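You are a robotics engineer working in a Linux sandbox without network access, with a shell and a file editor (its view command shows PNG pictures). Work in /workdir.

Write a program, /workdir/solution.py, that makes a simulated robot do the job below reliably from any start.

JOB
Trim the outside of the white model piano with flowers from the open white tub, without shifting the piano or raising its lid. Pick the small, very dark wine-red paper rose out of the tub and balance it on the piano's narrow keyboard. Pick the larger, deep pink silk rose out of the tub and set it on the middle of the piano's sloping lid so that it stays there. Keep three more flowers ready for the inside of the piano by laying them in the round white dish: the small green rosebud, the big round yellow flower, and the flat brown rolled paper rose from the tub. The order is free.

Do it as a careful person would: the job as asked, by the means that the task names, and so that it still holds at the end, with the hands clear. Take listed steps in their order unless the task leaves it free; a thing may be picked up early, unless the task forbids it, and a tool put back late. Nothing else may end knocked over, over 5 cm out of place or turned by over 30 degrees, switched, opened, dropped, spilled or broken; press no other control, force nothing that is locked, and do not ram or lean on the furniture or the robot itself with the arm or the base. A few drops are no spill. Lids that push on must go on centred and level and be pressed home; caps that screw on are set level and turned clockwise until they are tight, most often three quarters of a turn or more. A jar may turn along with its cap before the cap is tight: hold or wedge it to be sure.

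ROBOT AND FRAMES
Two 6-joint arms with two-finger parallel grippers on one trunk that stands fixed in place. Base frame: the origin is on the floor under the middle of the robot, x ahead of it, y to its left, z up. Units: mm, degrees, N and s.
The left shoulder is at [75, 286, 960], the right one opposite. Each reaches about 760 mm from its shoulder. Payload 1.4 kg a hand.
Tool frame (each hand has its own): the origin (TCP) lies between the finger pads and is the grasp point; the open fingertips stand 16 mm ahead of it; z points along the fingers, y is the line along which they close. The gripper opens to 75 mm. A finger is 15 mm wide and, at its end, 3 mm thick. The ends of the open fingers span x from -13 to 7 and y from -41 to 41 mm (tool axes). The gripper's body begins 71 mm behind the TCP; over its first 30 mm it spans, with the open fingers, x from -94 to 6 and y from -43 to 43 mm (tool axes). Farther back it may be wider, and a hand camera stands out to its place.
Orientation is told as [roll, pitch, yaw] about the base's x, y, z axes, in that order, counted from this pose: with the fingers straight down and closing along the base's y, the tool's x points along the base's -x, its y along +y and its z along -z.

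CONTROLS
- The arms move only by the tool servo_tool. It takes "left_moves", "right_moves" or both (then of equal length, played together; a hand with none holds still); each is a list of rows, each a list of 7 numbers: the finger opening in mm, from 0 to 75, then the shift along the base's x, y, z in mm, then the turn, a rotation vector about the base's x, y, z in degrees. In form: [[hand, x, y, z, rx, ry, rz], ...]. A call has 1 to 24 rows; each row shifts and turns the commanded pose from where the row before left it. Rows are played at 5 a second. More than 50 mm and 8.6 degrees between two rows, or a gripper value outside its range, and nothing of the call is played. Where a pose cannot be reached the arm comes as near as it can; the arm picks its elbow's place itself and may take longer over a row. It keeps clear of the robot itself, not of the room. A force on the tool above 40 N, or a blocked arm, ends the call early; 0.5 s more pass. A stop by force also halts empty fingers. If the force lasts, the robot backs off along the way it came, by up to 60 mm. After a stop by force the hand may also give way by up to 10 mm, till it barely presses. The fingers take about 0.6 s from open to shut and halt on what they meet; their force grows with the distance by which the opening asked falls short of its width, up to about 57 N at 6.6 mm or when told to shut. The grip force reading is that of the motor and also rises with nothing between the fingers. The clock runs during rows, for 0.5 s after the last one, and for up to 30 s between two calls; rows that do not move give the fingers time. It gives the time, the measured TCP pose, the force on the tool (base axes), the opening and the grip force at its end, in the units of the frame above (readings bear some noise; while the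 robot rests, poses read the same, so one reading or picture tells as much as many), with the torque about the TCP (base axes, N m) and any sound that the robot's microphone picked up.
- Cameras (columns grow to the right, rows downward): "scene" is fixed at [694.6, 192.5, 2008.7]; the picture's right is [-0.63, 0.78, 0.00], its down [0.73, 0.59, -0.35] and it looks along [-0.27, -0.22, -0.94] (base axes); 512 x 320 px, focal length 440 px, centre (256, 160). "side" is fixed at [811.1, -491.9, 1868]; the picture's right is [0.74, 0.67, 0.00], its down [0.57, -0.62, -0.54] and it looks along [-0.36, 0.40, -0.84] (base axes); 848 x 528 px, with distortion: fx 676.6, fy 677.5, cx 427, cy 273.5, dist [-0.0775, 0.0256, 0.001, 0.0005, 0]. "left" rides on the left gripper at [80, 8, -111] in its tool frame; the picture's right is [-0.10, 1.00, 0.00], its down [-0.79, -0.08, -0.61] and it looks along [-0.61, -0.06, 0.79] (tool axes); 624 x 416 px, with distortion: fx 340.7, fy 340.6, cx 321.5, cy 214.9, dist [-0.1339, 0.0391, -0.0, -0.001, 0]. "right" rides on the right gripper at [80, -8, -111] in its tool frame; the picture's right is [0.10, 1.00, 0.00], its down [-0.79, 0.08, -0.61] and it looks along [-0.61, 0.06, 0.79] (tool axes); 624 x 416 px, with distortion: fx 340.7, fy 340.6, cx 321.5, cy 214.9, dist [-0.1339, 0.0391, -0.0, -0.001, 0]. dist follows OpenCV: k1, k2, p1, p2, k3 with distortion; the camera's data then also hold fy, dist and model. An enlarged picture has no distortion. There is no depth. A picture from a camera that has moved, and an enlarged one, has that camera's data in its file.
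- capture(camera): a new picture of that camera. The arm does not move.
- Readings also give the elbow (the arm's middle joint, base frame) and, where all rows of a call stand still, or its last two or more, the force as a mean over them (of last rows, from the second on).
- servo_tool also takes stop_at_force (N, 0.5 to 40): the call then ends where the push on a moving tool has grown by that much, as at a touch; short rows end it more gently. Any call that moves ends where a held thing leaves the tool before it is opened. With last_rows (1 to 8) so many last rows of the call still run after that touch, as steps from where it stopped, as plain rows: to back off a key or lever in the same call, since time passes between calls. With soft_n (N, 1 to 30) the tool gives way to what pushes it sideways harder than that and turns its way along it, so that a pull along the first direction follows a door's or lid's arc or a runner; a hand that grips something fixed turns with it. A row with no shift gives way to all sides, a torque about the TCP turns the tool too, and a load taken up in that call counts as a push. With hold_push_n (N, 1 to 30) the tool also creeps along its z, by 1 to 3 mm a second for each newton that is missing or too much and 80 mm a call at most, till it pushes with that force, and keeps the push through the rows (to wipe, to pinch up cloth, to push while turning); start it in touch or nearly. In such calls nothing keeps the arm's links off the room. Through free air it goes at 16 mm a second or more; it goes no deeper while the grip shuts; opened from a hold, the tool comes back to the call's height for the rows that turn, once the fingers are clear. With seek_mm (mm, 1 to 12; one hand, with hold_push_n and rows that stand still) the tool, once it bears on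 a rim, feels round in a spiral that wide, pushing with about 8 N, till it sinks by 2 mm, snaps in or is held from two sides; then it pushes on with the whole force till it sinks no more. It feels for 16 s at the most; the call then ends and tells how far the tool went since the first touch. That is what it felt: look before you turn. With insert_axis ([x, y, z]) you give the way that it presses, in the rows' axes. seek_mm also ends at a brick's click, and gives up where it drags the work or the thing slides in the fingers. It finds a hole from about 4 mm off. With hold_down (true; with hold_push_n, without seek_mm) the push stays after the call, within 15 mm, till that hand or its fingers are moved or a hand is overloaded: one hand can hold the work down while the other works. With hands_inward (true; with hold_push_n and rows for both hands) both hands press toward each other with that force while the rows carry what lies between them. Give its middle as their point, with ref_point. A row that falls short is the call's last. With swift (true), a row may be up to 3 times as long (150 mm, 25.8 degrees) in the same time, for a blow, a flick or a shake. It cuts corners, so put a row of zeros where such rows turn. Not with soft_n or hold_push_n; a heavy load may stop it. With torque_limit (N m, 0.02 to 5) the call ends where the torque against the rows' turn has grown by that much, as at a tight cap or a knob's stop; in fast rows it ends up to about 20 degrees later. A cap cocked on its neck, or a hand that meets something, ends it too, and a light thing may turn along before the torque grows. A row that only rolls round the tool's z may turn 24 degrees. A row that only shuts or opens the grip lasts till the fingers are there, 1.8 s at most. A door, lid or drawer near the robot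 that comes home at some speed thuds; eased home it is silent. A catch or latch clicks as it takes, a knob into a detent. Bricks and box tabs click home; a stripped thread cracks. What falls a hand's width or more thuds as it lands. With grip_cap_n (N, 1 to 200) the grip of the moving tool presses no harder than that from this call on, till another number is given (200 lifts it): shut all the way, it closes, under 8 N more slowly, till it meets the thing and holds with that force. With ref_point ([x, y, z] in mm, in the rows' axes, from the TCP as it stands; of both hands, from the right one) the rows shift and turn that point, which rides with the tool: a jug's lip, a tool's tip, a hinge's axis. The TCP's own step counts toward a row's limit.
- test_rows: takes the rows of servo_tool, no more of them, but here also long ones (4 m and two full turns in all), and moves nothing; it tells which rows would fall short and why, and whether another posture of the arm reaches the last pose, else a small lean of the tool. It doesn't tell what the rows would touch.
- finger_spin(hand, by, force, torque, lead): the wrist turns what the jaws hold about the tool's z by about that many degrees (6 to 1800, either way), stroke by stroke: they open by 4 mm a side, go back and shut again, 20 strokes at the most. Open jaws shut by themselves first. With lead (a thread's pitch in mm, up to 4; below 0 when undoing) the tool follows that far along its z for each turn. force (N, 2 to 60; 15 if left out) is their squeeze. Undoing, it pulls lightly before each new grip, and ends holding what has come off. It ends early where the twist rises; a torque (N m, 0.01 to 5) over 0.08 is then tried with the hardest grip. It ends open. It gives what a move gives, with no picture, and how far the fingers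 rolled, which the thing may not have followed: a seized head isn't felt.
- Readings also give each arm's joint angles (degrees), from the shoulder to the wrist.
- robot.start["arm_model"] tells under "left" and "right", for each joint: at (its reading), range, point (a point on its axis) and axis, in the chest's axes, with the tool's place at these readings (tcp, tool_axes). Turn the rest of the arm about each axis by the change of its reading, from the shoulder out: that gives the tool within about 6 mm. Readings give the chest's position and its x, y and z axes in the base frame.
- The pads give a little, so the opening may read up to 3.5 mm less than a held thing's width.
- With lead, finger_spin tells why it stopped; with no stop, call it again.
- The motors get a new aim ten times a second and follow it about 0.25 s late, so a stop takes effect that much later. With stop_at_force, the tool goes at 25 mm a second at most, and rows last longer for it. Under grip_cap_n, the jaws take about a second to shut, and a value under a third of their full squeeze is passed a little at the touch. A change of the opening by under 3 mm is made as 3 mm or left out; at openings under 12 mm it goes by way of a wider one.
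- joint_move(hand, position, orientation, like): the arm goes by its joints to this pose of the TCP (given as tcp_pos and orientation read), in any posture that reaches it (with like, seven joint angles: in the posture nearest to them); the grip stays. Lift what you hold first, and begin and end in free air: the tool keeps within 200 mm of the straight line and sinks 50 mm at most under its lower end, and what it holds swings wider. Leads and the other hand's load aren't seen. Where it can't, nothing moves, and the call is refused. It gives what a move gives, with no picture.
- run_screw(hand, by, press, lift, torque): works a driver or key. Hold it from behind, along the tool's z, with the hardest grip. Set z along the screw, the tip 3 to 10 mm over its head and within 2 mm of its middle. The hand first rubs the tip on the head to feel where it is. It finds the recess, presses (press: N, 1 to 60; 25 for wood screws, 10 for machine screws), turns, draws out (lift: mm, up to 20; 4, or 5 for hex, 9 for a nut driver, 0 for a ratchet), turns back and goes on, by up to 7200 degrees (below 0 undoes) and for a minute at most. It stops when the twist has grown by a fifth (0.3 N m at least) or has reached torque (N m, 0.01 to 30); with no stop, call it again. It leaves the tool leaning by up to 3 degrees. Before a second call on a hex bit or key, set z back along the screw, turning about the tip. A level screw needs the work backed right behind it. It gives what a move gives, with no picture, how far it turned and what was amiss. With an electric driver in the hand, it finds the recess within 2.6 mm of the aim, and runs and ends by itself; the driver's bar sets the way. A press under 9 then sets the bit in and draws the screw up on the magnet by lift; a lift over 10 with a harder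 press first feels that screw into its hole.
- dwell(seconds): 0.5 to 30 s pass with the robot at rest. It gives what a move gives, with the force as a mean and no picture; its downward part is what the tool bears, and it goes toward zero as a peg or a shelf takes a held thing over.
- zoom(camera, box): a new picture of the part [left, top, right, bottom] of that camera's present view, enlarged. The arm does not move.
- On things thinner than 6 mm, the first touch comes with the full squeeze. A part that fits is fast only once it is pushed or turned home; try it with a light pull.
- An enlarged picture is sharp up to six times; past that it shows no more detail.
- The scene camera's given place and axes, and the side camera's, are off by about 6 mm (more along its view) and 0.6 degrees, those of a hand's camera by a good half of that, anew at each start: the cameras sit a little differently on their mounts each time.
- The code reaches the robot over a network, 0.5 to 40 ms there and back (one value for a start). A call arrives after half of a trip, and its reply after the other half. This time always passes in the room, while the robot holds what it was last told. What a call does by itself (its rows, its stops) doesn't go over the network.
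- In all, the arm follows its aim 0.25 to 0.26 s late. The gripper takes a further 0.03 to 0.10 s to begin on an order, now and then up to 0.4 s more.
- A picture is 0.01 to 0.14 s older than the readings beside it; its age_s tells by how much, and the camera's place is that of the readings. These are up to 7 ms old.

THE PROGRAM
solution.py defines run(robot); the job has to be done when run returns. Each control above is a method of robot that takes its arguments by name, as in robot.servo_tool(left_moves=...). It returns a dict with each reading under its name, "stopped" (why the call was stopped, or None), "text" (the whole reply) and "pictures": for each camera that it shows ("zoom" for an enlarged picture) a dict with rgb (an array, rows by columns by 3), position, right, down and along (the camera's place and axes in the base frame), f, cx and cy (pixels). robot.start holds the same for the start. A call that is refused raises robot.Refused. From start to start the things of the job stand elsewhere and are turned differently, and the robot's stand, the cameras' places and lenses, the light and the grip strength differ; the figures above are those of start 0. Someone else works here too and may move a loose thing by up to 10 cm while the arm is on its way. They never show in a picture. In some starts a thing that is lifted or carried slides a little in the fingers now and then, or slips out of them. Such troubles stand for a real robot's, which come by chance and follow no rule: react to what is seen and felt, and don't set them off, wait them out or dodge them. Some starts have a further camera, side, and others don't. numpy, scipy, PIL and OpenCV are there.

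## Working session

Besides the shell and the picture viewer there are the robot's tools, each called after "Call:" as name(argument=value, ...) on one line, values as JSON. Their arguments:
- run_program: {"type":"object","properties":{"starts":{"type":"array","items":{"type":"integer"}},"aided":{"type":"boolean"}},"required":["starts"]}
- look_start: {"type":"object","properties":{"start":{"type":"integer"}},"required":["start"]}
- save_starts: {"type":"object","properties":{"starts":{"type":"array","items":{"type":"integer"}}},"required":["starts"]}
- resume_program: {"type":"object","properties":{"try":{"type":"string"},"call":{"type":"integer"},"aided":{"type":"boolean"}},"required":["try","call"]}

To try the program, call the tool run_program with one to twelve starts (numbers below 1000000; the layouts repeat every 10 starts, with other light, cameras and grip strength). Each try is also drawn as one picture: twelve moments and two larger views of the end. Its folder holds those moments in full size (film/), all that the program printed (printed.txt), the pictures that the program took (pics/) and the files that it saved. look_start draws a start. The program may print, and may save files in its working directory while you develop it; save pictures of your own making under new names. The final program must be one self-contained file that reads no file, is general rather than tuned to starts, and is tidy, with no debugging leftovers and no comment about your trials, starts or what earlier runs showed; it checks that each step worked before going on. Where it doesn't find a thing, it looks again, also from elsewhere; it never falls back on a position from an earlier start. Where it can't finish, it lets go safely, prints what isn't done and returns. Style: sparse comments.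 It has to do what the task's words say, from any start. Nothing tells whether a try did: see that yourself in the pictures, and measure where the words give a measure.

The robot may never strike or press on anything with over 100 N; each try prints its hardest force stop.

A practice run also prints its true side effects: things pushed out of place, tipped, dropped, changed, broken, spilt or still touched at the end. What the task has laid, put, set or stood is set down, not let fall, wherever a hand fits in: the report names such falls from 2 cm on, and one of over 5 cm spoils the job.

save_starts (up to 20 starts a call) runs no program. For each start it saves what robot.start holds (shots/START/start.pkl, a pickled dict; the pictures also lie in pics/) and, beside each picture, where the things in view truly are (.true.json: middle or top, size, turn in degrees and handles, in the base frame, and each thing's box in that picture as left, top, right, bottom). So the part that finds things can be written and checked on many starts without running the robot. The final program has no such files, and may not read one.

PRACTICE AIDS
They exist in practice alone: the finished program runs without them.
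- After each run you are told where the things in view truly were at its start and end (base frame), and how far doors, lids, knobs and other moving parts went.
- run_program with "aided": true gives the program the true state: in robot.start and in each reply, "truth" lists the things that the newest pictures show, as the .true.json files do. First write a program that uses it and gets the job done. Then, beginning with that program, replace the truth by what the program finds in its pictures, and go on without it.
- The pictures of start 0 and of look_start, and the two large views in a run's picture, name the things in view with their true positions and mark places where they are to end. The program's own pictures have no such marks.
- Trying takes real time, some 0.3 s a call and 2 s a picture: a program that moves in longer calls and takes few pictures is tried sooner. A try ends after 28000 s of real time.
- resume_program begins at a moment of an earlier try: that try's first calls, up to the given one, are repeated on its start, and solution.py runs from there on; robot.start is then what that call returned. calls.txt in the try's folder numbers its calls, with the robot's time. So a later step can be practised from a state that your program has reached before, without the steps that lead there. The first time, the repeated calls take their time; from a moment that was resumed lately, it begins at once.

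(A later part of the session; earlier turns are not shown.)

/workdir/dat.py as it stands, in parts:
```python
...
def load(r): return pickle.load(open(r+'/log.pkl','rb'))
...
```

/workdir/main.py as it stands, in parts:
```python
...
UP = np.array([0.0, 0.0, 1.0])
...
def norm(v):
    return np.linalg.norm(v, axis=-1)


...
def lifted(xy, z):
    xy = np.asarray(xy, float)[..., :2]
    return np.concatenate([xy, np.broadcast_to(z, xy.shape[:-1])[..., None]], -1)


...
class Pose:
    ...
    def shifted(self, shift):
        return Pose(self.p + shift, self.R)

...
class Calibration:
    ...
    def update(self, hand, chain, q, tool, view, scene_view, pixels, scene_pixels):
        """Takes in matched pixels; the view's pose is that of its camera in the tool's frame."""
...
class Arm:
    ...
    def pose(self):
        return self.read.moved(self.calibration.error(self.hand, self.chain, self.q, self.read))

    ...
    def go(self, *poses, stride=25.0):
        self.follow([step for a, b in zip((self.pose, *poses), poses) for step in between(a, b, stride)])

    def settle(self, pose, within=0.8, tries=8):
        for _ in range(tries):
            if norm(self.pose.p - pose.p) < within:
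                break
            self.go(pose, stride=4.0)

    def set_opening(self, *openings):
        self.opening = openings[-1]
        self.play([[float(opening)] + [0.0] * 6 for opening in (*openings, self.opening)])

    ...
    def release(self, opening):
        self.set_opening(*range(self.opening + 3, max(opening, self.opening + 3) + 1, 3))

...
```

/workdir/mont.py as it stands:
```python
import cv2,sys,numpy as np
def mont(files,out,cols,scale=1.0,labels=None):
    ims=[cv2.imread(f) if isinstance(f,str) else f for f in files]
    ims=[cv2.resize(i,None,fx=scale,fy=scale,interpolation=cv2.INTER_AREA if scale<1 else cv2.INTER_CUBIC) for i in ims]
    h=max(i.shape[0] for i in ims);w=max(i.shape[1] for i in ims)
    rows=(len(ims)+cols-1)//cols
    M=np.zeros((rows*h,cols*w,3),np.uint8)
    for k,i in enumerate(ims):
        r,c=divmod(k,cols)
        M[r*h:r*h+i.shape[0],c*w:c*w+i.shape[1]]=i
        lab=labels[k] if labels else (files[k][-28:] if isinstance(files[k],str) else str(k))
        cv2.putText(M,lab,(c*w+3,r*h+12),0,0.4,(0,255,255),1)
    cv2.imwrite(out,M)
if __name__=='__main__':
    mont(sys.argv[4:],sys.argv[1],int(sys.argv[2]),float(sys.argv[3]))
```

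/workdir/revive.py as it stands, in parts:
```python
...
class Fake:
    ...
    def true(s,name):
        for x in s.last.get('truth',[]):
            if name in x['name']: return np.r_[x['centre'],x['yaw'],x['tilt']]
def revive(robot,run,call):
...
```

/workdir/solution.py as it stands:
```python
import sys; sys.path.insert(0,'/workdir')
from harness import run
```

```bash
cd /workdir && cat src/60_plan.py src/70_job.py
```

```text
@lru_cache
def hand_shape(hand, opening):
    """Points on the gripper in the tool's frame, and the share of the usual margin that each can do without."""
    points = []
    for z in (16, 12, 7, 1, -6, -14, -22, -30, -38, -46, -54):
        front = np.interp(z, [-54, -48, -38, -27, 16], [-96, -73, -53, -43, -5])
        thickness = np.interp(z, [-54, -35, -10, 16], [19, 16, 7.5, 3])
        points += [(x, side * (opening / 2 + t), z) for x in np.linspace(front, 6.5, int((6.5 - front) / 9) + 2)
                   for side in (-1, 1) for t in (0, thickness)]
    points += [(x, y, z) for x in (-96, -62, -28, 7) for y in np.linspace(-44, 44, 7) for z in (-56, -78, -101)]
    middle = 8 if hand == "left" else -8
    camera = spread([(-15, -117), (71, -117), (88.5, -104), (101, -123), (84, -138)], 9.0)
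    points += [(x, middle + y, z) for x, z in camera for y in (-15, 0, 15)]
    points = np.array(points, float)
    return points, np.interp(points[:, 2], [-10, 12], [0, 4])


@dataclass
class Site:
    """Where a flower is to stand: its foot's pose, on what, and the side from which it comes in."""
    foot: Pose
    cost: float = 0.0
    thing: object = None
    away: np.ndarray = field(default_factory=lambda: np.zeros(3))


@dataclass
class Hold:
    """A way to have the hand at a flower; middle is the flower's middle in the tool's frame."""
    cost: float
    pose: Pose
    lean: tuple
    opening: int
    middle: np.ndarray
    width: float
    site: Site = None
    picture: View = None


class Planner:
    MARGIN, HOVER = 3.5, 35.0
    LEANS = [(tilt, roll) for tilt in range(0, 41, 5) for roll in (0, -6, 6, -12, 12)]

    def __init__(self, bench):
        self.bench = bench

    def room(self, arm, poses, opening, kind=None):
        points, spare = hand_shape(arm.hand, opening)
        return (self.bench.distance(np.array([pose(points) for pose in poses]), kind) + spare).min(1)

    def holds(self, arm, flower, lean, middles, site=None):
        """The best hold for each heading that has room, cheapest first."""
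        kind, (x, y, _), found = flower.kind, flower.middle - arm.chain.points[0], []
        slant = kind.height * abs(np.sin(np.radians(lean[1])))
        for swing in range(-60, 61, 10):
            axes = attitude(np.degrees(np.arctan2(y, x)) + swing, *lean)
            width, options = 2 * flower.half_width(axes[:, 1]), []
            axes = axes if site is None else site.foot.R @ axes
            for (gap, gap_cost), (middle, cost) in product(((7.5, 0), (4, 2)), middles):
                pose, opening = Pose(flower.middle - axes @ middle, axes), int(min(width + 2 * gap + slant, FULL_OPENING))
                room = self.room(arm, [pose], opening, kind)[0]
                if room > self.MARGIN:
                    cost += gap_cost + 40 * np.exp(-room / 2.5) + 0.02 * abs(swing) + 0.15 * width
                    options.append(Hold(cost, pose, lean, opening, middle, width, site))
                if room > 7:
                    break
            found += sorted(options, key=cost_of)[:1]
        return sorted(found, key=cost_of)

    def first_in_reach(self, arm, holds):
        return next((h for h in holds if arm.reaches(h.pose) and arm.reaches(h.pose.shifted(UP * self.HOVER), 2)), None)

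    def setting(self, arm, kind, grasp, sites):
        holds = []
        for site in sites:
            flower = Flower(kind, site.foot(UP * kind.height / 2), np.eye(2) * (grasp.width / 2) ** 2)
            holds += self.holds(arm, flower, grasp.lean, [(grasp.middle, site.cost)], site)
        return self.first_in_reach(arm, sorted(holds, key=cost_of))

    def transfer(self, arm, flower, sites):
        """The best grasp of a flower that also lets this arm set it down upright at one of the sites."""
        middles = [(np.array([0.5 - 0.45 * max(bite - 1, 0), 0, 16 - bite]), cost)
                   for bite, cost in ((flower.kind.bite, 0), (flower.kind.bite - 3, 2.5))]
        plans = []
        for tilt, roll in self.LEANS:
            grasp = self.first_in_reach(arm, self.holds(arm, flower, (tilt, roll), middles))
            setting = grasp and self.setting(arm, flower.kind, grasp, sites)
            if setting:
                plans.append((grasp.cost + setting.cost + 0.03 * tilt + 0.1 * abs(roll), grasp, setting))
        return min(plans, key=lambda plan: plan[0], default=None)

    def route(self, arm, goal, opening, kind=None, load=None):
        """Corners of a low way up, over and down to the goal; load is a held flower's middle in the tool's frame."""
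        start = arm.pose

        def room(poses):
            space = self.room(arm, poses, opening, kind)
            if load is not None:
                space = np.minimum(space, self.bench.distance(np.array([p(load) for p in poses]), kind) - kind.radius)
            return space.min()

        def raised(pose, z, lean):
            return Pose(lifted(pose.p, max(z, pose.p[2])), pose.R @ turn([0, -lean * (pose.p[0] > 420), 0]))

        for z, lean in product(np.arange(50, 240, 10) + self.bench.table, (0, 8, 16, 24)):
            up, down = raised(start, z, lean), raised(goal, z, lean)
            over, legs = [up, *between(up, down, 10)], between(start, up, 10) + between(down, goal, 10)
            if room(over) > 14 and room(legs) > min(room([start, goal]), 6) - 0.5:
                if all(arm.reaches(pose, 1.5) for pose in [up, down, *over[::4]]):
                    return [up, down, goal]
        raise Trouble(f"the {arm.hand} arm finds no way to {goal.p.round()}")


def cost_of(option):
    return option.cost


def sharp_scene(robot, detail):
    """The scene camera's picture of the work area, pieced together from enlargements."""
    whole = View.of(robot.capture(camera="scene")["pictures"]["scene"])
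    spots = lifted(Grid.over(*WORK_AREA, 20.0).points().reshape(-1, 2), TABLE_GUESS + 40)
    gain = min(6.0, 1 / (detail * whole.scale(spots.mean(0))))
    image = cv2.resize(whole.rgb, None, fx=gain, fy=gain).astype(np.float32)
    view = View(image, whole.f * gain, (whole.centre + 0.5) * gain - 0.5, whole.pose)
    pixels, size = whole.project(spots[whole.sees(spots)]), np.ceil(whole.size / gain)
    for step in np.unique((pixels - pixels.min(0)) // (size - 4), axis=0):
        corner = np.clip(np.floor(pixels.min(0)) + step * (size - 4) - 2, 0, whole.size - size)
        tile = zoom(robot, "scene", [*corner, *(corner + size)])
        ratio = view.f / tile.f
        warp = np.c_[ratio * np.eye(2), view.centre - ratio * tile.centre]
        inner = cv2.warpAffine(np.pad(np.ones(tile.size[::-1] - 6, np.float32), 3), warp, view.size) > 0.99
        part = cv2.warpAffine(tile.rgb, warp, view.size, flags=cv2.INTER_CUBIC)[inner]
        image[inner] = part * (image[inner].mean(0) / part.mean(0))
    return view


def at(point, *angles):
    return Pose(np.array(point, float), attitude(*angles))


class Job:
    ORDER = (PINK, ROLLED, GREEN, YELLOW, WINE)
    PARK = {"right": at([200, -450, 1000], -30), "left": at([230, 450, 1000], 30)}
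    LOOKOUTS = {
        "right": [at([350, -50, 960], 0), at([440, -60, 950], 25, 10, 10), at([360, 30, 940], 40, 10, -10),
                  at([480, -80, 950], -10, 25), at([400, 20, 935], 30, 30), at([370, -80, 930], -15, 15)],
        "left": [at([380, 200, 960], 0), at([470, 130, 960], -30, 10, 10), at([350, 60, 940], -40, 0, -10),
                 at([500, 200, 970], 10, 20), at([420, 60, 940], -10, 25), at([400, 160, 930], 15, 15)]}
    DISH_SLOTS = {YELLOW: (14, 0, 0), GREEN: (-15, 17.5, 0), ROLLED: (-15, -17.5, 0)}

    def __init__(self, robot):
        self.robot, self.calibration = robot, Calibration(TABLE_GUESS)
        self.arms = {hand: Arm(robot, hand, self.calibration) for hand in HANDS}
        self.arms["left"].other, self.arms["right"].other = self.arms["right"], self.arms["left"]
        self.bench = Bench(TABLE_GUESS)
        self.planner = Planner(self.bench)
        self.scene = self.raw_scene = self.table_map = None

    def calibrate(self):
        for hand, arm in self.arms.items():
            arm.go(self.PARK[hand])
        self.raw_scene = sharp_scene(self.robot, 0.62)
        self.table_map = TableMap(self.raw_scene, TABLE_GUESS)
        for hand, arm in self.arms.items():
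            sights = []
            for pose in self.LOOKOUTS[hand]:
                if arm.reaches(pose):
                    arm.go(*[at([300, pose.p[1] * 2, 990], 0)] * (not sights), pose)
                    sights.append((arm.picture(), arm.q, arm.read))
            arm.go(at([300, arm.pose.p[1] * 2, 990], 0), self.PARK[hand])
            arm.mount = arm.mount.shifted(mount_error([view for view, _, _ in sights]))
            if sum(self.register(arm, replace(view, pose=arm.mount), q, read, 40) for view, q, read in sights) < 3:
                raise Trouble(f"the {hand} camera could not be located")
            trace("mount", arm.mount.p)
        self.calibration.fix_room()
        self.bench.table = self.calibration.table
        self.scene = self.calibration.scene(self.raw_scene)
        self.table_map = TableMap(self.scene, self.bench.table)

    def register(self, arm, view, q, read, search):
        tool = read.moved(self.calibration.error(arm.hand, arm.chain, q, read))
        pixels = self.table_map.match(replace(view, pose=tool @ view.pose), search)
        return pixels is not None and self.calibration.update(arm.hand, arm.chain, q, read, view, self.raw_scene, *pixels)

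    def look(self, arm):
        """A hand picture in the base frame; the table in it refines the arm's pose."""
        view = arm.picture()
        self.register(arm, view, arm.q, arm.read, 10)
        return replace(view, pose=arm.pose @ view.pose)

    def travel(self, arm, goal, kind=None, load=None):
        arm.go(*self.planner.route(arm, goal, arm.opening, kind, load))

    def park(self):
        for hand, arm in self.arms.items():
            if norm(arm.pose.p - self.PARK[hand].p) > 30:
                self.travel(arm, self.PARK[hand])

    def locate_thing(self, thing, view, enough):
        guesses = [self.bench.places[thing]] if thing in self.bench.places else []
        fits = [fit_outline(view, thing, guess) for guess in guesses]
        if not fits or fits[0][1] < enough:
            fits = [fit_outline(view, thing, guess) for guess in search_outline(view, thing, self.bench.table)]
        pose, fit = max(fits, key=lambda found: found[1])
        if fit >= enough:
            self.bench.places[thing] = pose
        return fit >= enough

    def see_flower(self, view, kind, near, reach, taken=()):
        blob = find_blob(view, kind, near, reach, taken)
        if blob is not None:
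            blob = find_blob(view, kind, self.bench.resting(view, view.project(blob.mean(0)), kind.height / 2), 8, taken)
        if blob is not None:
            middle = self.bench.resting(view, view.project(blob.mean(0)), kind.height / 2)
            ellipse = np.cov(blob[:, :2].T)
            return Flower(kind, middle, ellipse * kind.radius ** 2 / np.sqrt(np.linalg.det(ellipse)))

    def survey(self, fresh=True):
        if fresh:
            self.park()
            self.scene = self.calibration.scene(sharp_scene(self.robot, 0.9))
        for thing in (PIANO, TUB, DISH):
            if not self.locate_thing(thing, self.scene, 0.65):
                raise Trouble(f"the {thing.name} was not found")
        before, found = self.bench.flowers, {}
        for kind in KINDS:
            places = [(before[kind].middle, 25)] if kind in before else []
            places += [(self.bench.places[TUB].p + UP * 15, 100)] * (kind in (PINK, WINE, ROLLED))
            for near, reach in places + [(np.array([400, 30, self.bench.table + 15]), 330)]:
                flower = self.see_flower(self.scene, kind, near, reach, found.values())
                if flower:
                    found[kind] = flower
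                    break
        self.bench.flowers = found

    def is_done(self, kind):
        if kind not in self.bench.flowers:
            return False
        x, y, z = self.bench.places[PIANO if kind in (PINK, WINE) else DISH].local(self.bench.flowers[kind].middle)
        if kind == WINE:
            return abs(x) < 65 and -24 < y < 0 and z > Piano.KEYS
        if kind == PINK:
            return abs(x + 22) < 28 and abs(y - 124) < 26
        return np.hypot(x, y) < Dish.RADIUS - 0.9 * kind.radius

    def sites(self, kind):
        piano = self.bench.places[PIANO]
        if kind == WINE:
            return [Site(Pose(piano([x, -14, Piano.KEYS]), np.eye(3)), abs(x) / 30, PIANO, -piano.R[:, 1]) for x in (0, -15, -30)]
        if kind == PINK:
            spot = np.array([-21.0, 120.0])
            return [Site(Pose(piano(lifted(spot, PIANO.lid_height(spot))), turn(-piano.R[:, 1] * Piano.SLOPE)), 0, PIANO)]
        dish, sites = self.bench.places[DISH].p, []
        x, y, _ = dish - self.arms["right"].chain.points[0]
        slot = dish + turn([0, 0, np.degrees(np.arctan2(y, x))]) @ self.DISH_SLOTS[kind]
        base = 0.75 * kind.radius * CIRCLE
        others = [flower for other, flower in self.bench.flowers.items() if other != kind]
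        for spot in lifted(Grid.over(dish[:2] - 30, dish[:2] + 31, 3.0).points().reshape(-1, 2), dish[2] + Dish.FLOOR):
            gap = min([flower.distance(spot) - kind.radius for flower in others], default=99)
            rise = self.bench.ground(spot + base).max() - spot[2]
            if norm(spot - dish) < 30:
                sites.append(Site(Pose(spot + UP * rise, np.eye(3)), 0.3 * norm(spot - slot) + rise + 2 * np.exp(-gap / 2), DISH))
        return sorted(sites, key=cost_of)[:2]

    def spare_sites(self):
        """Bare spots of the table between the arms."""
        grid = Grid.over([230, -120], np.array([540, 260]), 2.0)
        image, valid = self.scene.top_view(grid, self.bench.table, blur(self.scene.rgb, 1.5))
        level = brightness(image, 1)
        bare = valid & (norm(chroma(image, valid)) < 0.1) & (np.abs(level - np.median(level)) < 0.45)
        spots = lifted(grid.points(), self.bench.table)
        room = distance_transform_edt(np.pad(bare & (self.bench.ground(spots) == self.bench.table), 1))[1:-1, 1:-1] * grid.cell
        best = np.unravel_index(room.argmax(), room.shape)
        return [Site(Pose(spots[best], np.eye(3)))] if room[best] > 32 else []

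    def sighted(self, view, kind, expected, reach=8):
        """How far a flower shows from an expected place, across the line of sight."""
        blob = find_blob(view, kind, expected, reach)
        return None if blob is None else blob.mean(0) - expected

    def check_place(self, arm, view, thing):
        pose = self.bench.places[thing]
        edge = arm.pose.local(pose(thing.outline)) - arm.mount.p
        ahead = arm.mount.p + edge * (16 - arm.mount.p[2]) / edge[:, 2:]
        hidden = (ahead[:, 0] < 25) & (np.abs(ahead[:, 1]) < arm.opening / 2 + 14 - 0.9 * np.minimum(ahead[:, 0], 0)) | (ahead[:, 0] < -75)
        shown = view.sees(pose(thing.outline), 10) & ~hidden & (edge[:, 2] > 0)
        if shown.mean() > 0.15:
            found, fit = fit_outline(view, thing, pose, shown)
            trace("  check", thing.name, round(shown.mean(), 2), round(fit, 2), found.p - pose.p)

    def pick(self, arm, flower, grasp):
        kind = flower.kind
        arm.set_opening(grasp.opening)
        up, down, hover = self.planner.route(arm, grasp.pose.shifted(UP * Planner.HOVER), grasp.opening)
        arm.go(up, down)
        try:
            for pose, within in ((down, 5), (hover, 1.5), (grasp.pose.shifted(UP * 14), 1.5), (grasp.pose, 0.9)):
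                arm.go(pose, stride=8)
                arm.settle(pose, within)
                view = self.look(arm)
                miss = self.sighted(view, kind, flower.middle) if self.bench.shows(view, flower) else np.zeros(3)
                trace("pick", round(pose.p[2] - grasp.pose.p[2]), "off", arm.pose.p - pose.p, "miss", None if miss is None else arm.pose.R.T @ miss)
                if pose is down and kind in (PINK, WINE, ROLLED):
                    self.check_place(arm, view, TUB)
                if miss is None or norm(miss) > 6:
                    raise Trouble(f"the {kind.name} is no longer where it was")
            arm.settle(grasp.pose, 1.2)
            if not arm.grip(grasp.width + 2, 0.55 * grasp.width, kind.squeeze):
                raise Trouble(f"the {kind.name} was missed")
        except Trouble:
            arm.set_opening(grasp.opening)
            arm.go(replace(arm.pose, p=lifted(arm.pose.p, max(arm.pose.p[2], hover.p[2]))), stride=8)
            raise
        del self.bench.flowers[kind]
        return replace(grasp, middle=arm.pose.local(flower.middle) * [1, 0, 1], width=arm.opening + 4)

    def slide(self, arm, kind, grasp):
        """How far the held flower has slid since it was taken, in the base frame."""
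        if not arm.still_holds():
            raise Trouble(f"the {kind.name} slipped out of the fingers")
        view = arm.picture()
        self.register(arm, view, arm.q, arm.read, 10)
        grasp.picture = grasp.picture or view
        shift, sure = shift_between(grasp.picture, view, grasp.middle, 0.42 * grasp.width)
        across = facing(view, grasp.middle).R[:, :2]
        fall = across @ across.T @ arm.pose.R.T @ -UP
        drop = shift @ fall / (fall @ fall)
        miss = self.sighted(view, kind, grasp.middle)
        trace("@", kind.name, arm.pose(grasp.middle), "shift", shift, round(sure, 2), "drop", round(drop, 1), "blob", miss, None if miss is None else round(miss @ fall / (fall @ fall), 1), "N", arm.squeeze)
        return -UP * drop * (sure > 0.4 and drop > 1), replace(view, pose=arm.pose @ view.pose)

    def set_down(self, arm, kind, grasp, setting):
        site, shift = setting.site, np.zeros(3)
        hover = setting.pose.shifted(UP * Planner.HOVER + site.away * 10)
        up, down, _ = self.planner.route(arm, hover, arm.opening, kind, grasp.middle)
        arm.go(up, stride=15)
        self.slide(arm, kind, grasp)
        arm.go(down, hover)
        for height, out, within in ((Planner.HOVER, 10, 3), (15, 8, 1.5), (5, 2, 1.2)):
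            slide, view = self.slide(arm, kind, grasp)
            if height == Planner.HOVER and site.thing:
                self.check_place(arm, view, site.thing)
            if kind == WINE and site.thing is PIANO and height > 10:
                piano, fit = fit_keys(view, self.bench.places[PIANO])
                trace("keys", self.bench.places[PIANO].local(piano.p), round(fit, 2))
                shift = (piano.p - self.bench.places[PIANO].p) * (fit > 0.4)
            goal = setting.pose.shifted(shift - slide)
            pose = goal.shifted(UP * height + site.away * out)
            arm.go(pose, stride=6)
            arm.settle(pose, within)
            trace("place", height, "off", arm.pose.p - pose.p)
        slide, view = self.slide(arm, kind, grasp)
        goal = setting.pose.shifted(shift - slide)
        arm.go(goal, stride=2)
        arm.settle(goal, 1.0, 4)
        trace("place 0 off", arm.pose.p - goal.p)
        flower = Flower(kind, arm.pose(grasp.middle) + slide, np.eye(2) * kind.radius ** 2)
        arm.release(setting.opening)
        self.bench.flowers[kind] = flower
        arm.go(goal.shifted(UP * 8 + site.away * 4), hover.shifted(site.away * 5), stride=6)
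        trace("left at", self.sighted(self.look(arm), kind, flower.middle))

    def bring(self, kind):
        flower = self.bench.flowers[kind]
        hands = HANDS[::-1] if kind == PINK else HANDS
        for sites, hand in product((self.sites(kind), self.spare_sites()), hands):
            arm = self.arms[hand]
            plan = self.planner.transfer(arm, flower, sites)
            if plan:
                break
        else:
            raise Trouble(f"the {kind.name} is out of reach")
        _, grasp, setting = plan
        trace("PLAN", kind.name, hand, grasp.lean, grasp.opening, "bite", 16 - grasp.middle[2], round(grasp.cost, 1), round(setting.cost, 1), setting.site.foot.p)
        grasp = self.pick(arm, flower, grasp)
        trace("@", kind.name, arm.pose(grasp.middle), "held", grasp.middle, arm.opening)
        self.set_down(arm, kind, grasp, self.planner.setting(arm, kind, grasp, sites) or setting)

    def run(self):
        self.calibrate()
        self.survey(False)
        tries = dict.fromkeys(self.ORDER, 0)
        while True:
            kind = next((k for k in self.ORDER if not self.is_done(k) and tries[k] < 3 and k in self.bench.flowers), None)
            if kind is None:
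                break
            tries[kind] += 1
            try:
                self.bring(kind)
            except Trouble as trouble:
                print(trouble)
            self.survey()
        print("not done:", [k.name for k in self.ORDER if not self.is_done(k)])


def trace(*words):
    print(*words)


def run(robot):
    Job(robot).run()
```

```bash
cd /workdir && cat harness.py tr.py sv.py revive.py rp.py t11.py; ls runs | tail -20; ls shots | wc -l
```

```text
import sys,pickle,time,traceback
import numpy as np
np.set_printoptions(suppress=True,precision=1,linewidth=200)
import main
SHORT={'wine-red paper rose':'wine','pink silk rose':'pink','green rosebud':'green','yellow ranunculus':'yellow','rolled paper rose':'rolled','trinket dish':'dish','flower tub':'tub','model piano':'piano'}
class Spy:
    def __init__(s,robot,out):
        s.r=robot;s.start=robot.start;s.Refused=robot.Refused;s.n=0;s.out=out;s.T={};s.N={};s.log=[]
    def __getattr__(s,name):
        def f(**k):
            r=getattr(s.r,name)(**k);s.n+=1
            s.log.append((name,k,{a:({c:{x:y for x,y in p.items() if x!='rgb'} for c,p in b.items()} if a=='pictures' else b) for a,b in r.items()}))
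            if r.get('stopped'): s.out('STOPPED',r['stopped'])
            for a in r:
                if 'sound' in a or 'heard' in a: s.out('SOUND',r[a])
            t=r.get('truth') or []
            for x in (t.get('things',[]) if isinstance(t,dict) else t):
                n=SHORT.get(x['name'])
                if n:
                    v=np.r_[x['centre'],x.get('yaw',0),x.get('tilt',0)]
                    s.N[n]=v
                    if n in s.T and (np.abs(v-s.T[n])>[0.9,0.9,0.9,2,2]).any(): s.out('   true',n,v.round().astype(int))
                    elif n in s.T: continue
                    s.T[n]=v
            return r
        return f
def run(robot):
    f=open('trace.txt','w');t0=time.time()
    def out(*w):
        if w[0]=='@':
            n=[v for k,v in SHORT.items() if k.split()[0]==w[1].split()[0]][0]
            if n not in spy.N: return
            w=('  @',n,'true-est',spy.N[n][:3]-w[2],'tilt',int(spy.N[n][4]),*w[3:])
        print(spy.n,*w,file=f,flush=True)
    jobs=[];init=main.Job.__init__
    def hook(j,r): jobs.append(j);init(j,r)
    main.Job.__init__=hook
    spy=Spy(robot,out);main.trace=out
    main.print=lambda *w:(out('PRINT',*w),print(*w))
    try: main.run(spy)
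    except Exception: out(traceback.format_exc());raise
    finally:
        out('real',round(time.time()-t0),'cpu',round(time.process_time()))
        pickle.dump((robot.start,spy.log),open('log.pkl','wb'))
        main.Job.__init__=init
        j=jobs[0];pickle.dump(dict(cal=j.calibration.__dict__,mount={h:a.mount for h,a in j.arms.items()}),open('job.pkl','wb'))
import sys,glob,re
r=glob.glob(f'/workdir/runs/{sys.argv[1]}*')[0]
lo,hi=(int(sys.argv[2]),int(sys.argv[3])) if len(sys.argv)>3 else (0,99999)
out=[];g=[]
for l in open(r+'/trace.txt'):
    w=l.split()
    if not w or not w[0].isdigit(): out.append(l.rstrip());continue
    if not lo<=int(w[0])<=hi: continue
    if w[1]=='grip': g.append(f'{w[2]}:{w[3]}');continue
    if w[1]=='STOPPED' and 'held thing' in l: g.append('!');continue
    if w[1]=='true' and g: g.append('('+w[2][0]+' '+' '.join(re.findall(r'-?\d+',l)[1:])+')');continue
    if g: out.append('  grip '+' '.join(g));g=[]
    if w[1]=='true':
        s='('+w[2]+' '+' '.join(re.findall(r'-?\d+',l)[1:])+')'
        if out and out[-1].startswith('  T'): out[-1]+=s
        else: out.append(f'  T{w[0]} '+s)
        continue
    out.append(re.sub(r'\s+',' ',l).replace('[ ','[').replace(' ]',']')[:150])
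print('\n'.join(o if len(o)<420 else o[:200]+' ... '+o[-200:] for o in out))
import sys,glob,pickle
from mont import mont
def files(r):
    start,log=pickle.load(open(r+'/log.pkl','rb'))
    fs=sorted(f for f in glob.glob(r+'/pics/*.png') if not f.split('/')[-1].startswith('000'))
    fs.sort(key=lambda f:int(f.split('/')[-1].split('_')[0]))
    calls=[i+1 for i,(n,k,rep) in enumerate(log) if n in('zoom','capture')]
    return dict(zip(calls[::-1],fs[::-1]))
if __name__=='__main__':
    r=glob.glob(f'/workdir/runs/{sys.argv[1]}*')[0]
    F=files(r);ns=[min(F,key=lambda c:abs(c-int(n)+.1)) for n in sys.argv[2:]]
    mont([F[n] for n in ns],'/workdir/v/a.png',3 if len(ns)>4 else 2,.8 if len(ns)>4 else .9,labels=[str(n) for n in ns])
import pickle,glob,numpy as np
import main
from main import *
np.set_printoptions(suppress=True,precision=1,linewidth=200)
main.trace=lambda *w:None
class Fake:
    def __init__(s,robot,start): s.r=robot;s.start=start;s.last={}
    def __getattr__(s,n):
        def f(**k):
            s.last=getattr(s.r,n)(**k);return s.last
        return f
    def true(s,name):
        for x in s.last.get('truth',[]):
            if name in x['name']: return np.r_[x['centre'],x['yaw'],x['tilt']]
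def revive(robot,run,call):
    start,log=pickle.load(open(glob.glob(f'/workdir/runs/{run}*')[0]+'/log.pkl','rb'))
    f=Fake(robot,start);job=Job(f)
    for n,k,rep in log[:call]:
        if n=='servo_tool':
            for h,a in job.arms.items():
                for row in k.get(h+'_moves',[]): a.command=a.command.moved(np.array(row[1:]));a.opening=row[0]
                a.note(rep)
                if rep['stopped']: a.command=a.read
    return job,f
import pickle,glob,cv2,numpy as np
import main
from main import *
from sv import files
from mont import mont
np.set_printoptions(suppress=True,precision=1,linewidth=200)
def bgr(x): return np.ascontiguousarray(np.clip(x,0,255).astype('u1')[...,::-1])
class Replay:
    class Refused(Exception): pass
    def __init__(s,run,at=0):
        s.dir=glob.glob(f'/workdir/runs/{run}*')[0];s.start,s.log=pickle.load(open(s.dir+'/log.pkl','rb'));s.F=files(s.dir);s.n=at
    def reply(s,n):
        r=dict(s.log[n-1][2])
        if n in s.F: r['pictures']={c:{**p,'rgb':cv2.imread(s.F[n])[...,::-1].copy()} for c,p in r['pictures'].items()}
        return r
    def __getattr__(s,name):
        def f(**k):
            s.n+=1;assert s.log[s.n-1][0]==name,(s.n,name,s.log[s.n-1][0]);return s.reply(s.n)
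        return f
    def captures(s): return [i+1 for i,x in enumerate(s.log) if x[0]=='capture']
    def job(s):
        j=Job(s);d=pickle.load(open(s.dir+'/job.pkl','rb'));j.calibration.__dict__.update(d['cal']);j.bench.table=j.calibration.table
        for h,a in j.arms.items(): a.mount=d['mount'][h]
        return j
    def scene(s,j,call):
        s.n=call-1;j.scene=j.calibration.scene(sharp_scene(s,0.62 if call==s.captures()[0] else 0.9));return j.scene
from dat import *
D=pickle.load(open('cal9.pkl','rb'))
class R: pass
def mkjob(i):
    z,S,H,T=D[i];r=R();r.start=load(RUNS[i])[0];J=Job(r);J.bench.table=z;J.scene=S;J.survey(False);return J
yw=lambda P:round(float(np.degrees(np.arctan2(-P.R[0,1],P.R[1,1]))))
if __name__=='__main__':
  K=dict(p=PINK,w=WINE,r=ROLLED,g=GREEN,y=YELLOW)
  for i in map(int,sys.argv[2:]):
    J=mkjob(i);print('--',i,J.bench.places[TUB].p)
    for k in [K[c] for c in sys.argv[1]]:
      for h in (HANDS[1:] if k in(PINK,) else HANDS[:1]):
        t=time.time();a=J.arms[h];p=J.planner.transfer(a,J.bench.flowers[k],J.sites(k))
        if not p: print(k.name,h,None,round(time.time()-t,1));continue
        c,g,s=p
        print(k.name[:6],h,g.lean,'yaw',yw(g.pose),yw(s.pose),'open',g.opening,s.opening,'bite',16-g.middle[2],'room',J.planner.room(a,[g.pose],g.opening,k),J.planner.room(a,[s.pose],s.opening,k),s.site.foot.p,'q',a.joints(g.pose).round(),round(time.time()-t,1))
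        J.bench.flowers[k]=replace(J.bench.flowers[k],middle=s.site.foot(UP*k.height/2))
007_start18
007_start3
007_start5
007_start9
010_start2
011_start2
012_start2
013_start2
014_start2
015_start2
016_start2
017_start2
018_start2
019_start2
020_start2
021_start2
022_start2
023_start2
024_start0
024_start2
60
```

```bash
cd /workdir && python tr.py 024_start2 | tail -45; echo ------; python tr.py 024_start0 | tail -40
```

```text
285 @ yellow true-est [6.7 -0. -2.9] tilt 0 shift [0. 0. 0.] 0.78 drop 0.0 blob [5.6 0.6 3.8] 11.9 N 2.5 
  T286 (yellow 346 -114 784 54 1)
286 place 0 off [-0.1 0.5 0.5] 
  T287 (yellow 346 -114 783 55 4)
289 left at [-6.1 -3.6 -3.8] 
300 PLAN wine-red paper rose right (40, 0) 41 bite 5.0 7.4 7.0 [474. 46. 823.7] 
305 pick 35 off [-0.9 0. -1.] miss [1.4 2. 0.5] 
305 check tub 0.38 0.57 [-2. 1.8 0.] 
307 pick 35 off [1.1 -0.5 0.6] miss [1.3 0.9 0.5] 
309 pick 14 off [0.5 0.8 0.2] miss [0. 0. 0.] 
317 pick 0 off [-0.1 0.6 -0.4] miss [0. 0. 0.] 
  T318 (wine 584 -74 775 -94 0)
  grip 29:0.1 (w 585 -74 775 -93 1) 28:0.6 ! (w 584 -72 775 -94 1) 27:0.1 (w 585 -72 775 -93 5) 26:0.8 ! (w 585 -71 775 -93 3) 25:0.4 ! (w 586 -71 775 -93 4) 24:1.3 23:1.1 ! (w 588 -69 775 -83 19) (t  ...  -86 20) (t 530 -98 789 -90 0) 19:0.1 (w 590 -67 776 -86 18) 18:0.4 ! (w 593 -66 776 -88 26) (t 531 -97 789 -89 0) 17:0.1 ! (w 592 -65 776 -88 25) 16:0.0 (w 584 -63 773 -94 18) (w 578 -58 770 -107 62)
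333 PRINT the wine-red paper rose was missed 
345 PLAN wine-red paper rose right (40, 0) 41 bite 5.0 7.7 6.9 [474. 46. 823.7] 
350 pick 35 off [0.5 -0.3 0.] miss [5.1 -0.8 2.] 
350 check tub 0.34 0.63 [5.4 0.8 0.] 
354 pick 35 off [-0.3 -0.4 -0.2] miss [5.2 -1. 2.] 
356 pick 14 off [0. 0.1 1.4] miss [0. 0. 0.] 
359 pick 0 off [0. 0.1 0.7] miss [0. 0. 0.] 
  T360 (wine 579 -58 770 -107 62)
  grip 28:0.1 (w 577 -58 770 -107 62) 27:0.4 (w 579 -58 770 -107 63) (t 532 -97 789 -89 0) 26:1.3 (w 579 -57 770 -106 62) 25:0.6 (w 578 -57 770 -105 63) 24:0.8 ! 23:1.8
367 @ wine true-est [8.9 1.3 -7.2] tilt 62 held [-2.1 -0. 10.] 23 
  T368 (wine 578 -54 920 -104 60)
369 @ wine true-est [8. 1.7 -8.4] tilt 60 shift [0. 0. 0.] 1.0 drop 0.0 blob [5.4 -0.6 3.6] 6.5 N 1.0 
  T370 (wine 471 44 861 -149 62)
371 @ wine true-est [8.2 0.8 -7.9] tilt 62 shift [0.4 0.4 0.2] 0.26 drop 0.4 blob [3.8 -1.7 2.6] 4.8 N 1.0 
371 check piano 0.24 0.41 [-6. -1.9 0.] 
371 keys [0.4 -0.4 -0.2] 0.91 
  T372 (wine 473 43 861 -149 62)
372 place 35.0 off [-0. 1.5 -0.9] 
373 @ wine true-est [8.4 0.5 -8.2] tilt 62 shift [0.2 9.2 -0.3] 0.25 drop -0.1 blob [3.8 -1.5 2.6] 4.8 N 1.6 
373 keys [0.4 -0.5 0.1] 0.91 
  T374 (wine 475 41 842 -149 62)
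374 place 15 off [0.2 -0.9 -0.6] 
375 @ wine true-est [7.8 0.5 -7.9] tilt 62 shift [-0.3 0. -0.2] 0.58 drop -0.4 blob [4.8 -1.1 3.2] 6.0 N 1.6 
  T376 (wine 480 45 832 -149 62)
376 place 5 off [-0.4 0.8 0.] 
377 @ wine true-est [7.9 0.2 -8.2] tilt 62 shift [0. 0. 0.] 0.5 drop 0.0 blob [5. -1.5 3.4] 6.3 N 1.3 
  T378 (wine 481 47 831 -147 60)(pink 585 136 887 -106 12)(piano 571 101 808 -60 0)(wine 482 47 831 -147 61)(pink 586 136 887 -106 12)
382 place 0 off [1.7 1.1 1.6] 
  T383 (wine 482 47 830 -146 59)(wine 481 47 830 -146 60)(pink 585 136 887 -106 12)
385 left at [-1.1 -2.5 -5.] 
397 PRINT not done: [] 
397 real 490 cpu 77 
------
  T262 (yellow 346 -147 799 154 0)(yellow 347 -147 801 154 0)
263 place 15 off [0.4 -0.2 0.2] 
264 @ yellow true-est [-6.2 0.3 0.9] tilt 0 shift [0. 0. 0.] 0.8 drop 0.0 blob [0.5 -0.6 0.4] 1.1 N 1.5 
  T265 (yellow 347 -147 791 154 0)
265 place 5 off [-0.5 0.1 -0.] 
266 @ yellow true-est [-6.2 0. 0.7] tilt 0 shift [0. 0. 0.] 0.76 drop 0.0 blob [-0. -0.8 0.] 0.1 N 1.3 
  T267 (yellow 347 -147 785 154 0)
267 place 0 off [-0.1 0.5 -0.2] 
  T268 (yellow 346 -147 783 154 6)
270 left at [-3.8 -2.6 -2.6] 
279 PLAN wine-red paper rose right (40, 0) 44 bite 5.0 7.8 7.5 [491.6 46.6 820.8] 
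284 pick 35 off [1.3 -2.5 0.3] miss [0.2 0.9 0.] 
284 check tub 0.4 0.5 [0.2 2.1 0.] 
286 pick 35 off [0.8 -0.9 -0.9] miss [0.3 1.2 0.] 
288 pick 14 off [0.7 -0.5 1.2] miss [0. 0. 0.] 
296 pick 0 off [-0.1 -0.7 -0.3] miss [0. 0. 0.] 
  grip 31:0.0 30:0.1 (w 586 -74 775 -93 3) 29:0.7 (w 587 -73 775 -94 0) 28:0.1 27:0.2 ! (w 588 -73 775 -94 0) 26:1.0 (w 587 -73 775 -94 0) 25:0.4 ! (w 590 -70 775 -86 21) 24:0.0 ! 23:1.1 ! 22:1.1 21:1.2 20:1.7
310 @ wine true-est [-7.9 5.8 0.7] tilt 19 held [0.5 0. 12.2] 20 
  T311 (wine 593 -69 925 -87 13)
312 @ wine true-est [-7.3 5.3 0.9] tilt 13 shift [0. 0. 0.] 1.0 drop 0.0 blob [-1.3 1.1 -0.9] -1.6 N 1.5 
  T313 (wine 475 46 866 -112 20)
314 @ wine true-est [-7.2 2.9 0.6] tilt 20 shift [0. 0. 0.] 0.71 drop 0.0 blob [-1.7 0.1 -1.1] -2.1 N 1.2 
314 check piano 0.3 0.43 [-6.2 -0.5 0.] 
314 keys [1.2 -1.8 0.6] 0.92 
  T315 (wine 473 40 863 -112 21)(wine 477 44 872 -112 20)(wine 476 43 870 -112 20)
317 place 35.0 off [0.2 0.2 1.5] 
318 @ wine true-est [-6.2 2.6 0.6] tilt 20 shift [0. 0. 0.] 0.66 drop 0.0 blob [-1.3 0.2 -0.9] -1.7 N 1.7 
318 keys [1.1 -1.6 0.6] 0.92 
  T319 (wine 477 44 848 -112 20)
319 place 15 off [-0.4 0.7 -0.9] 
320 @ wine true-est [-6.4 2.6 1.2] tilt 20 shift [0. 0. 0.] 0.85 drop 0.0 blob [-1.4 0.4 -0.9] -1.7 N 2.2 
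  T321 (wine 480 45 836 -113 17)(wine 481 45 836 -113 17)(wine 481 45 838 -112 18)(piano 571 100 808 -60 0)(wine 481 45 835 -114 14)(wine 481 46 838 -113 14)
327 place 5 off [-1.1 -0. -0.] 
328 @ wine true-est [-7. 2.9 0.9] tilt 14 shift [1.7 0.2 1.1] 0.58 drop 2.1 blob [-1. 0.2 -0.7] -1.3 N 1.3 
  T329 (wine 482 47 837 -114 14)(piano 572 101 808 -60 0)(wine 482 47 835 -114 16)(wine 484 48 835 -114 17)(piano 573 102 808 -60 0)
331 place 0 off [0.5 0.3 -0.3] 
  T332 (wine 483 50 833 -124 8)
334 left at [-0.7 2.4 1.3] 
344 PRINT not done: ['pink silk rose'] 
344 real 451 cpu 80 
```

View /workdir/start0/pics/000_side.png

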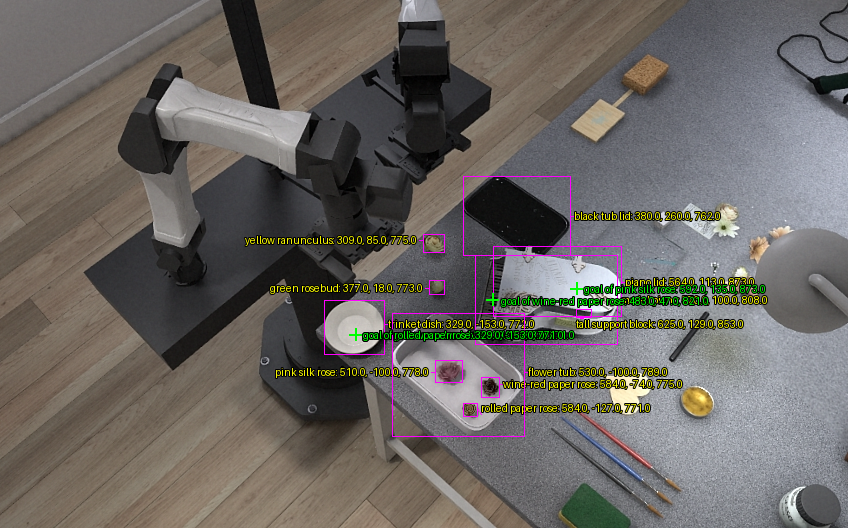

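```bash
cd /workdir && python sv.py 024_start2 309 317 369 385 && python - <<'E'
import pickle,numpy as np
np.set_printoptions(suppress=True,precision=1,linewidth=200)
st,log=pickle.load(open('runs/024_start2/log.pkl','rb'))
for i in range(316,334):
    n,k,r=log[i-1]
    if n=='servo_tool':
        w=[x for x in r['truth'] if 'wine' in x['name']]
        print(i,[row[0] for row in k['right_moves']],r['right_tcp_pos'],r['right_orientation'],r['right_opening'],r['right_gripper_force'],w and (w[0]['centre'],w[0]['yaw'],w[0].get('tilt')))
print(w)
E
```

```text
316 [41.0, 41.0, 41.0] [581.1, -70.6, 790.7] [-5.5, -42.4, 59.5] 40.9 0.1 ([584.0, -74.0, 775.0], -90.0, 0)
318 [32.0, 29.0, 29.0] [580.2, -70.6, 790.5] [-5.3, -42.2, 59.3] 29.0 0.1 ([584.0, -74.0, 775.0], -94.0, 0)
319 [31.0, 28.0, 28.0] [581.3, -70.2, 791.2] [-5.6, -42.4, 59.5] 28.1 0.6 ([585.0, -74.0, 775.0], -93.0, 1)
320 [30.0, 27.0, 27.0] [579.7, -71.1, 789.2] [-5.1, -42.1, 59.1] 27.4 0.1 ([584.0, -72.0, 775.0], -94.0, 1)
321 [29.0, 26.0, 26.0] [580.2, -71.0, 789.5] [-5.2, -42.2, 59.2] 25.4 0.8 ([585.0, -72.0, 775.0], -93.0, 5)
322 [28.0, 25.0, 25.0] [580.2, -70.9, 789.8] [-5.4, -42.3, 59.3] 24.8 0.4 ([585.0, -71.0, 775.0], -93.0, 3)
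323 [27.0, 24.0, 24.0] [580.6, -71.2, 790.1] [-5.4, -42.4, 59.3] 23.8 1.3 ([586.0, -71.0, 775.0], -93.0, 4)
324 [26.0, 23.0, 23.0] [581.3, -71.5, 790.4] [-5.5, -42.5, 59.3] 23.1 1.1 ([586.0, -71.0, 775.0], -93.0, 6)
325 [25.0, 22.0, 22.0] [581.6, -70.6, 790.5] [-5.6, -42.5, 59.4] 22.1 0.0 ([588.0, -69.0, 775.0], -83.0, 19)
326 [24.0, 21.0, 21.0] [581.6, -71.3, 790.6] [-5.6, -42.6, 59.4] 22.1 0.0 ([588.0, -69.0, 775.0], -83.0, 20)
327 [23.0, 20.0, 20.0] [581.7, -71.4, 790.6] [-5.6, -42.6, 59.4] 19.5 0.9 ([588.0, -69.0, 775.0], -83.0, 20)
328 [22.0, 19.0, 19.0] [582.7, -70.9, 790.8] [-5.9, -42.9, 59.6] 19.1 0.1 ([590.0, -68.0, 775.0], -86.0, 20)
329 [21.0, 18.0, 18.0] [582.5, -71.8, 790.8] [-5.8, -42.8, 59.5] 18.2 0.4 ([590.0, -67.0, 776.0], -86.0, 18)
330 [20.0, 17.0, 17.0] [584.7, -71.5, 792.8] [-6.2, -43.2, 59.8] 17.2 0.1 ([593.0, -66.0, 776.0], -88.0, 26)
331 [19.0, 16.0, 16.0] [584.4, -70.5, 792.6] [-6.2, -43.3, 59.9] 15.8 0.0 ([592.0, -65.0, 776.0], -88.0, 25)
332 [41.0, 41.0] [584.4, -70.4, 792.7] [-6.3, -43.3, 59.9] 40.9 0.1 ([584.0, -63.0, 773.0], -94.0, 18)
333 [41.0, 41.0, 41.0, 41.0, 41.0, 41.0, 41.0] [584.4, -70.5, 824.7] [-6.2, -43.3, 59.9] 40.9 0.1 ([578.0, -58.0, 770.0], -107.0, 62)
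[{'name': 'wine-red paper rose', 'centre': [578.0, -58.0, 770.0], 'size': [27.0, 33.0, 23.0], 'yaw': -107.0, 'tilt': 62, 'foot_top_z': [746.0, 794.0]}]
```

View /workdir/v/a.png

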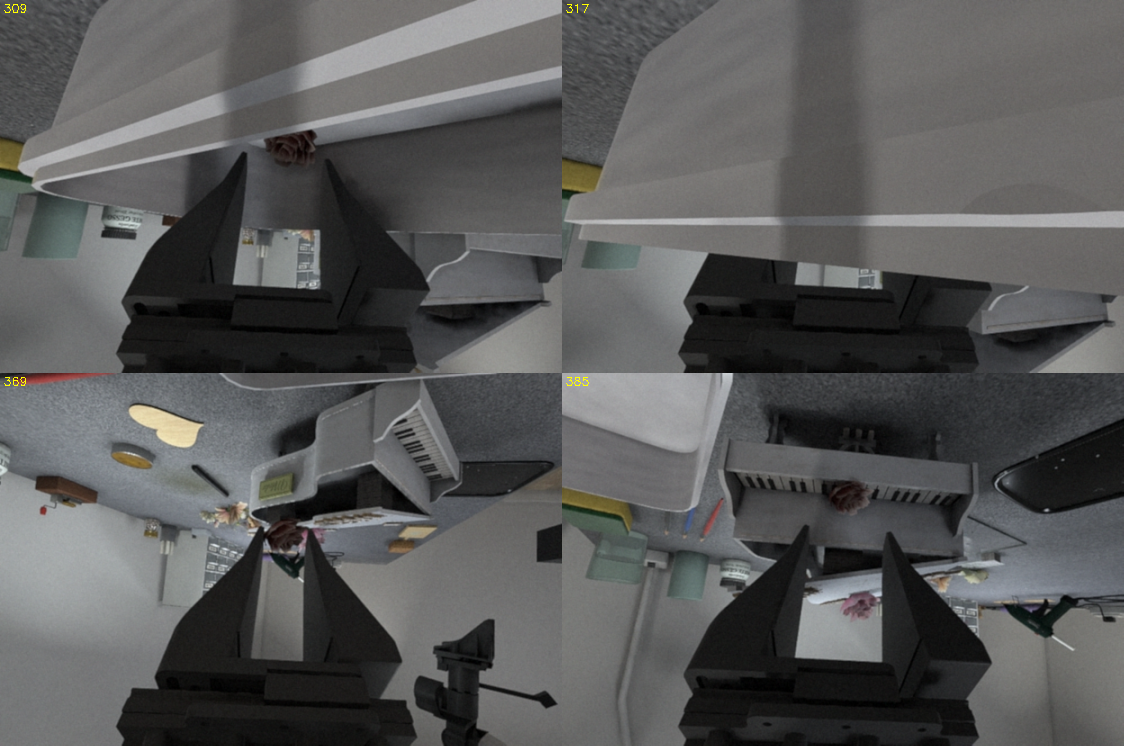

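```bash
cd /workdir && cat > ex1.py <<'E'
import sys; sys.path.insert(0,'/workdir')
from revive import *
def setup(robot,run,call):
    job,f=revive(robot,run,call)
    d=pickle.load(open(glob.glob(f'/workdir/runs/{run}*')[0]+'/job.pkl','rb'))
    job.calibration.__dict__.update(d['cal'])
    for h,a in job.arms.items(): a.mount=d['mount'][h]
    return job,f
def run(robot):
    job,f=setup(robot,'024_start2',316);a=job.arms['right']
    a.set_opening(41);P=a.pose;w0=f.true('wine');print('start',P.p,w0)
    fw=lifted(P.R[:,2],0);fw/=norm(fw);side=np.cross(UP,fw)
    for d in (1,2,3,4,5,6,7):
        g=P.shifted(-UP*d);a.go(g,stride=2);print('down',d,a.pose.p-P.p,f.last['right_ft_force'],f.true('tub')[:3])
    a.go(P.shifted(UP*2),stride=2)
    for df,dz in ((5,-1),(3,-1),(1,-1),(3,2),(0,-1)):
        w=f.true('wine');g=P.shifted(lifted(w[:2]-w0[:2],0)+fw*df+UP*dz+side*-1.5*0)
        a.go(g,stride=2);a.settle(g,0.7);print('try',df,dz,a.pose.p-g.p)
        s=''
        for o in range(29,20,-1):
            a.set_opening(o+3,o);v=f.true('wine')-w;s+=f' {o}:{a.squeeze}({v[:3]@fw:.0f},{v[:3]@side:.0f},t{f.true("wine")[4]:.0f})'
        print(s)
        a.release(41);print(f.true('wine'))
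        if f.true('wine')[4]>8: break
E
echo "import sys; sys.path.insert(0,'/workdir')
from ex1 import run" > solution.py
```

```text
(no output)
```

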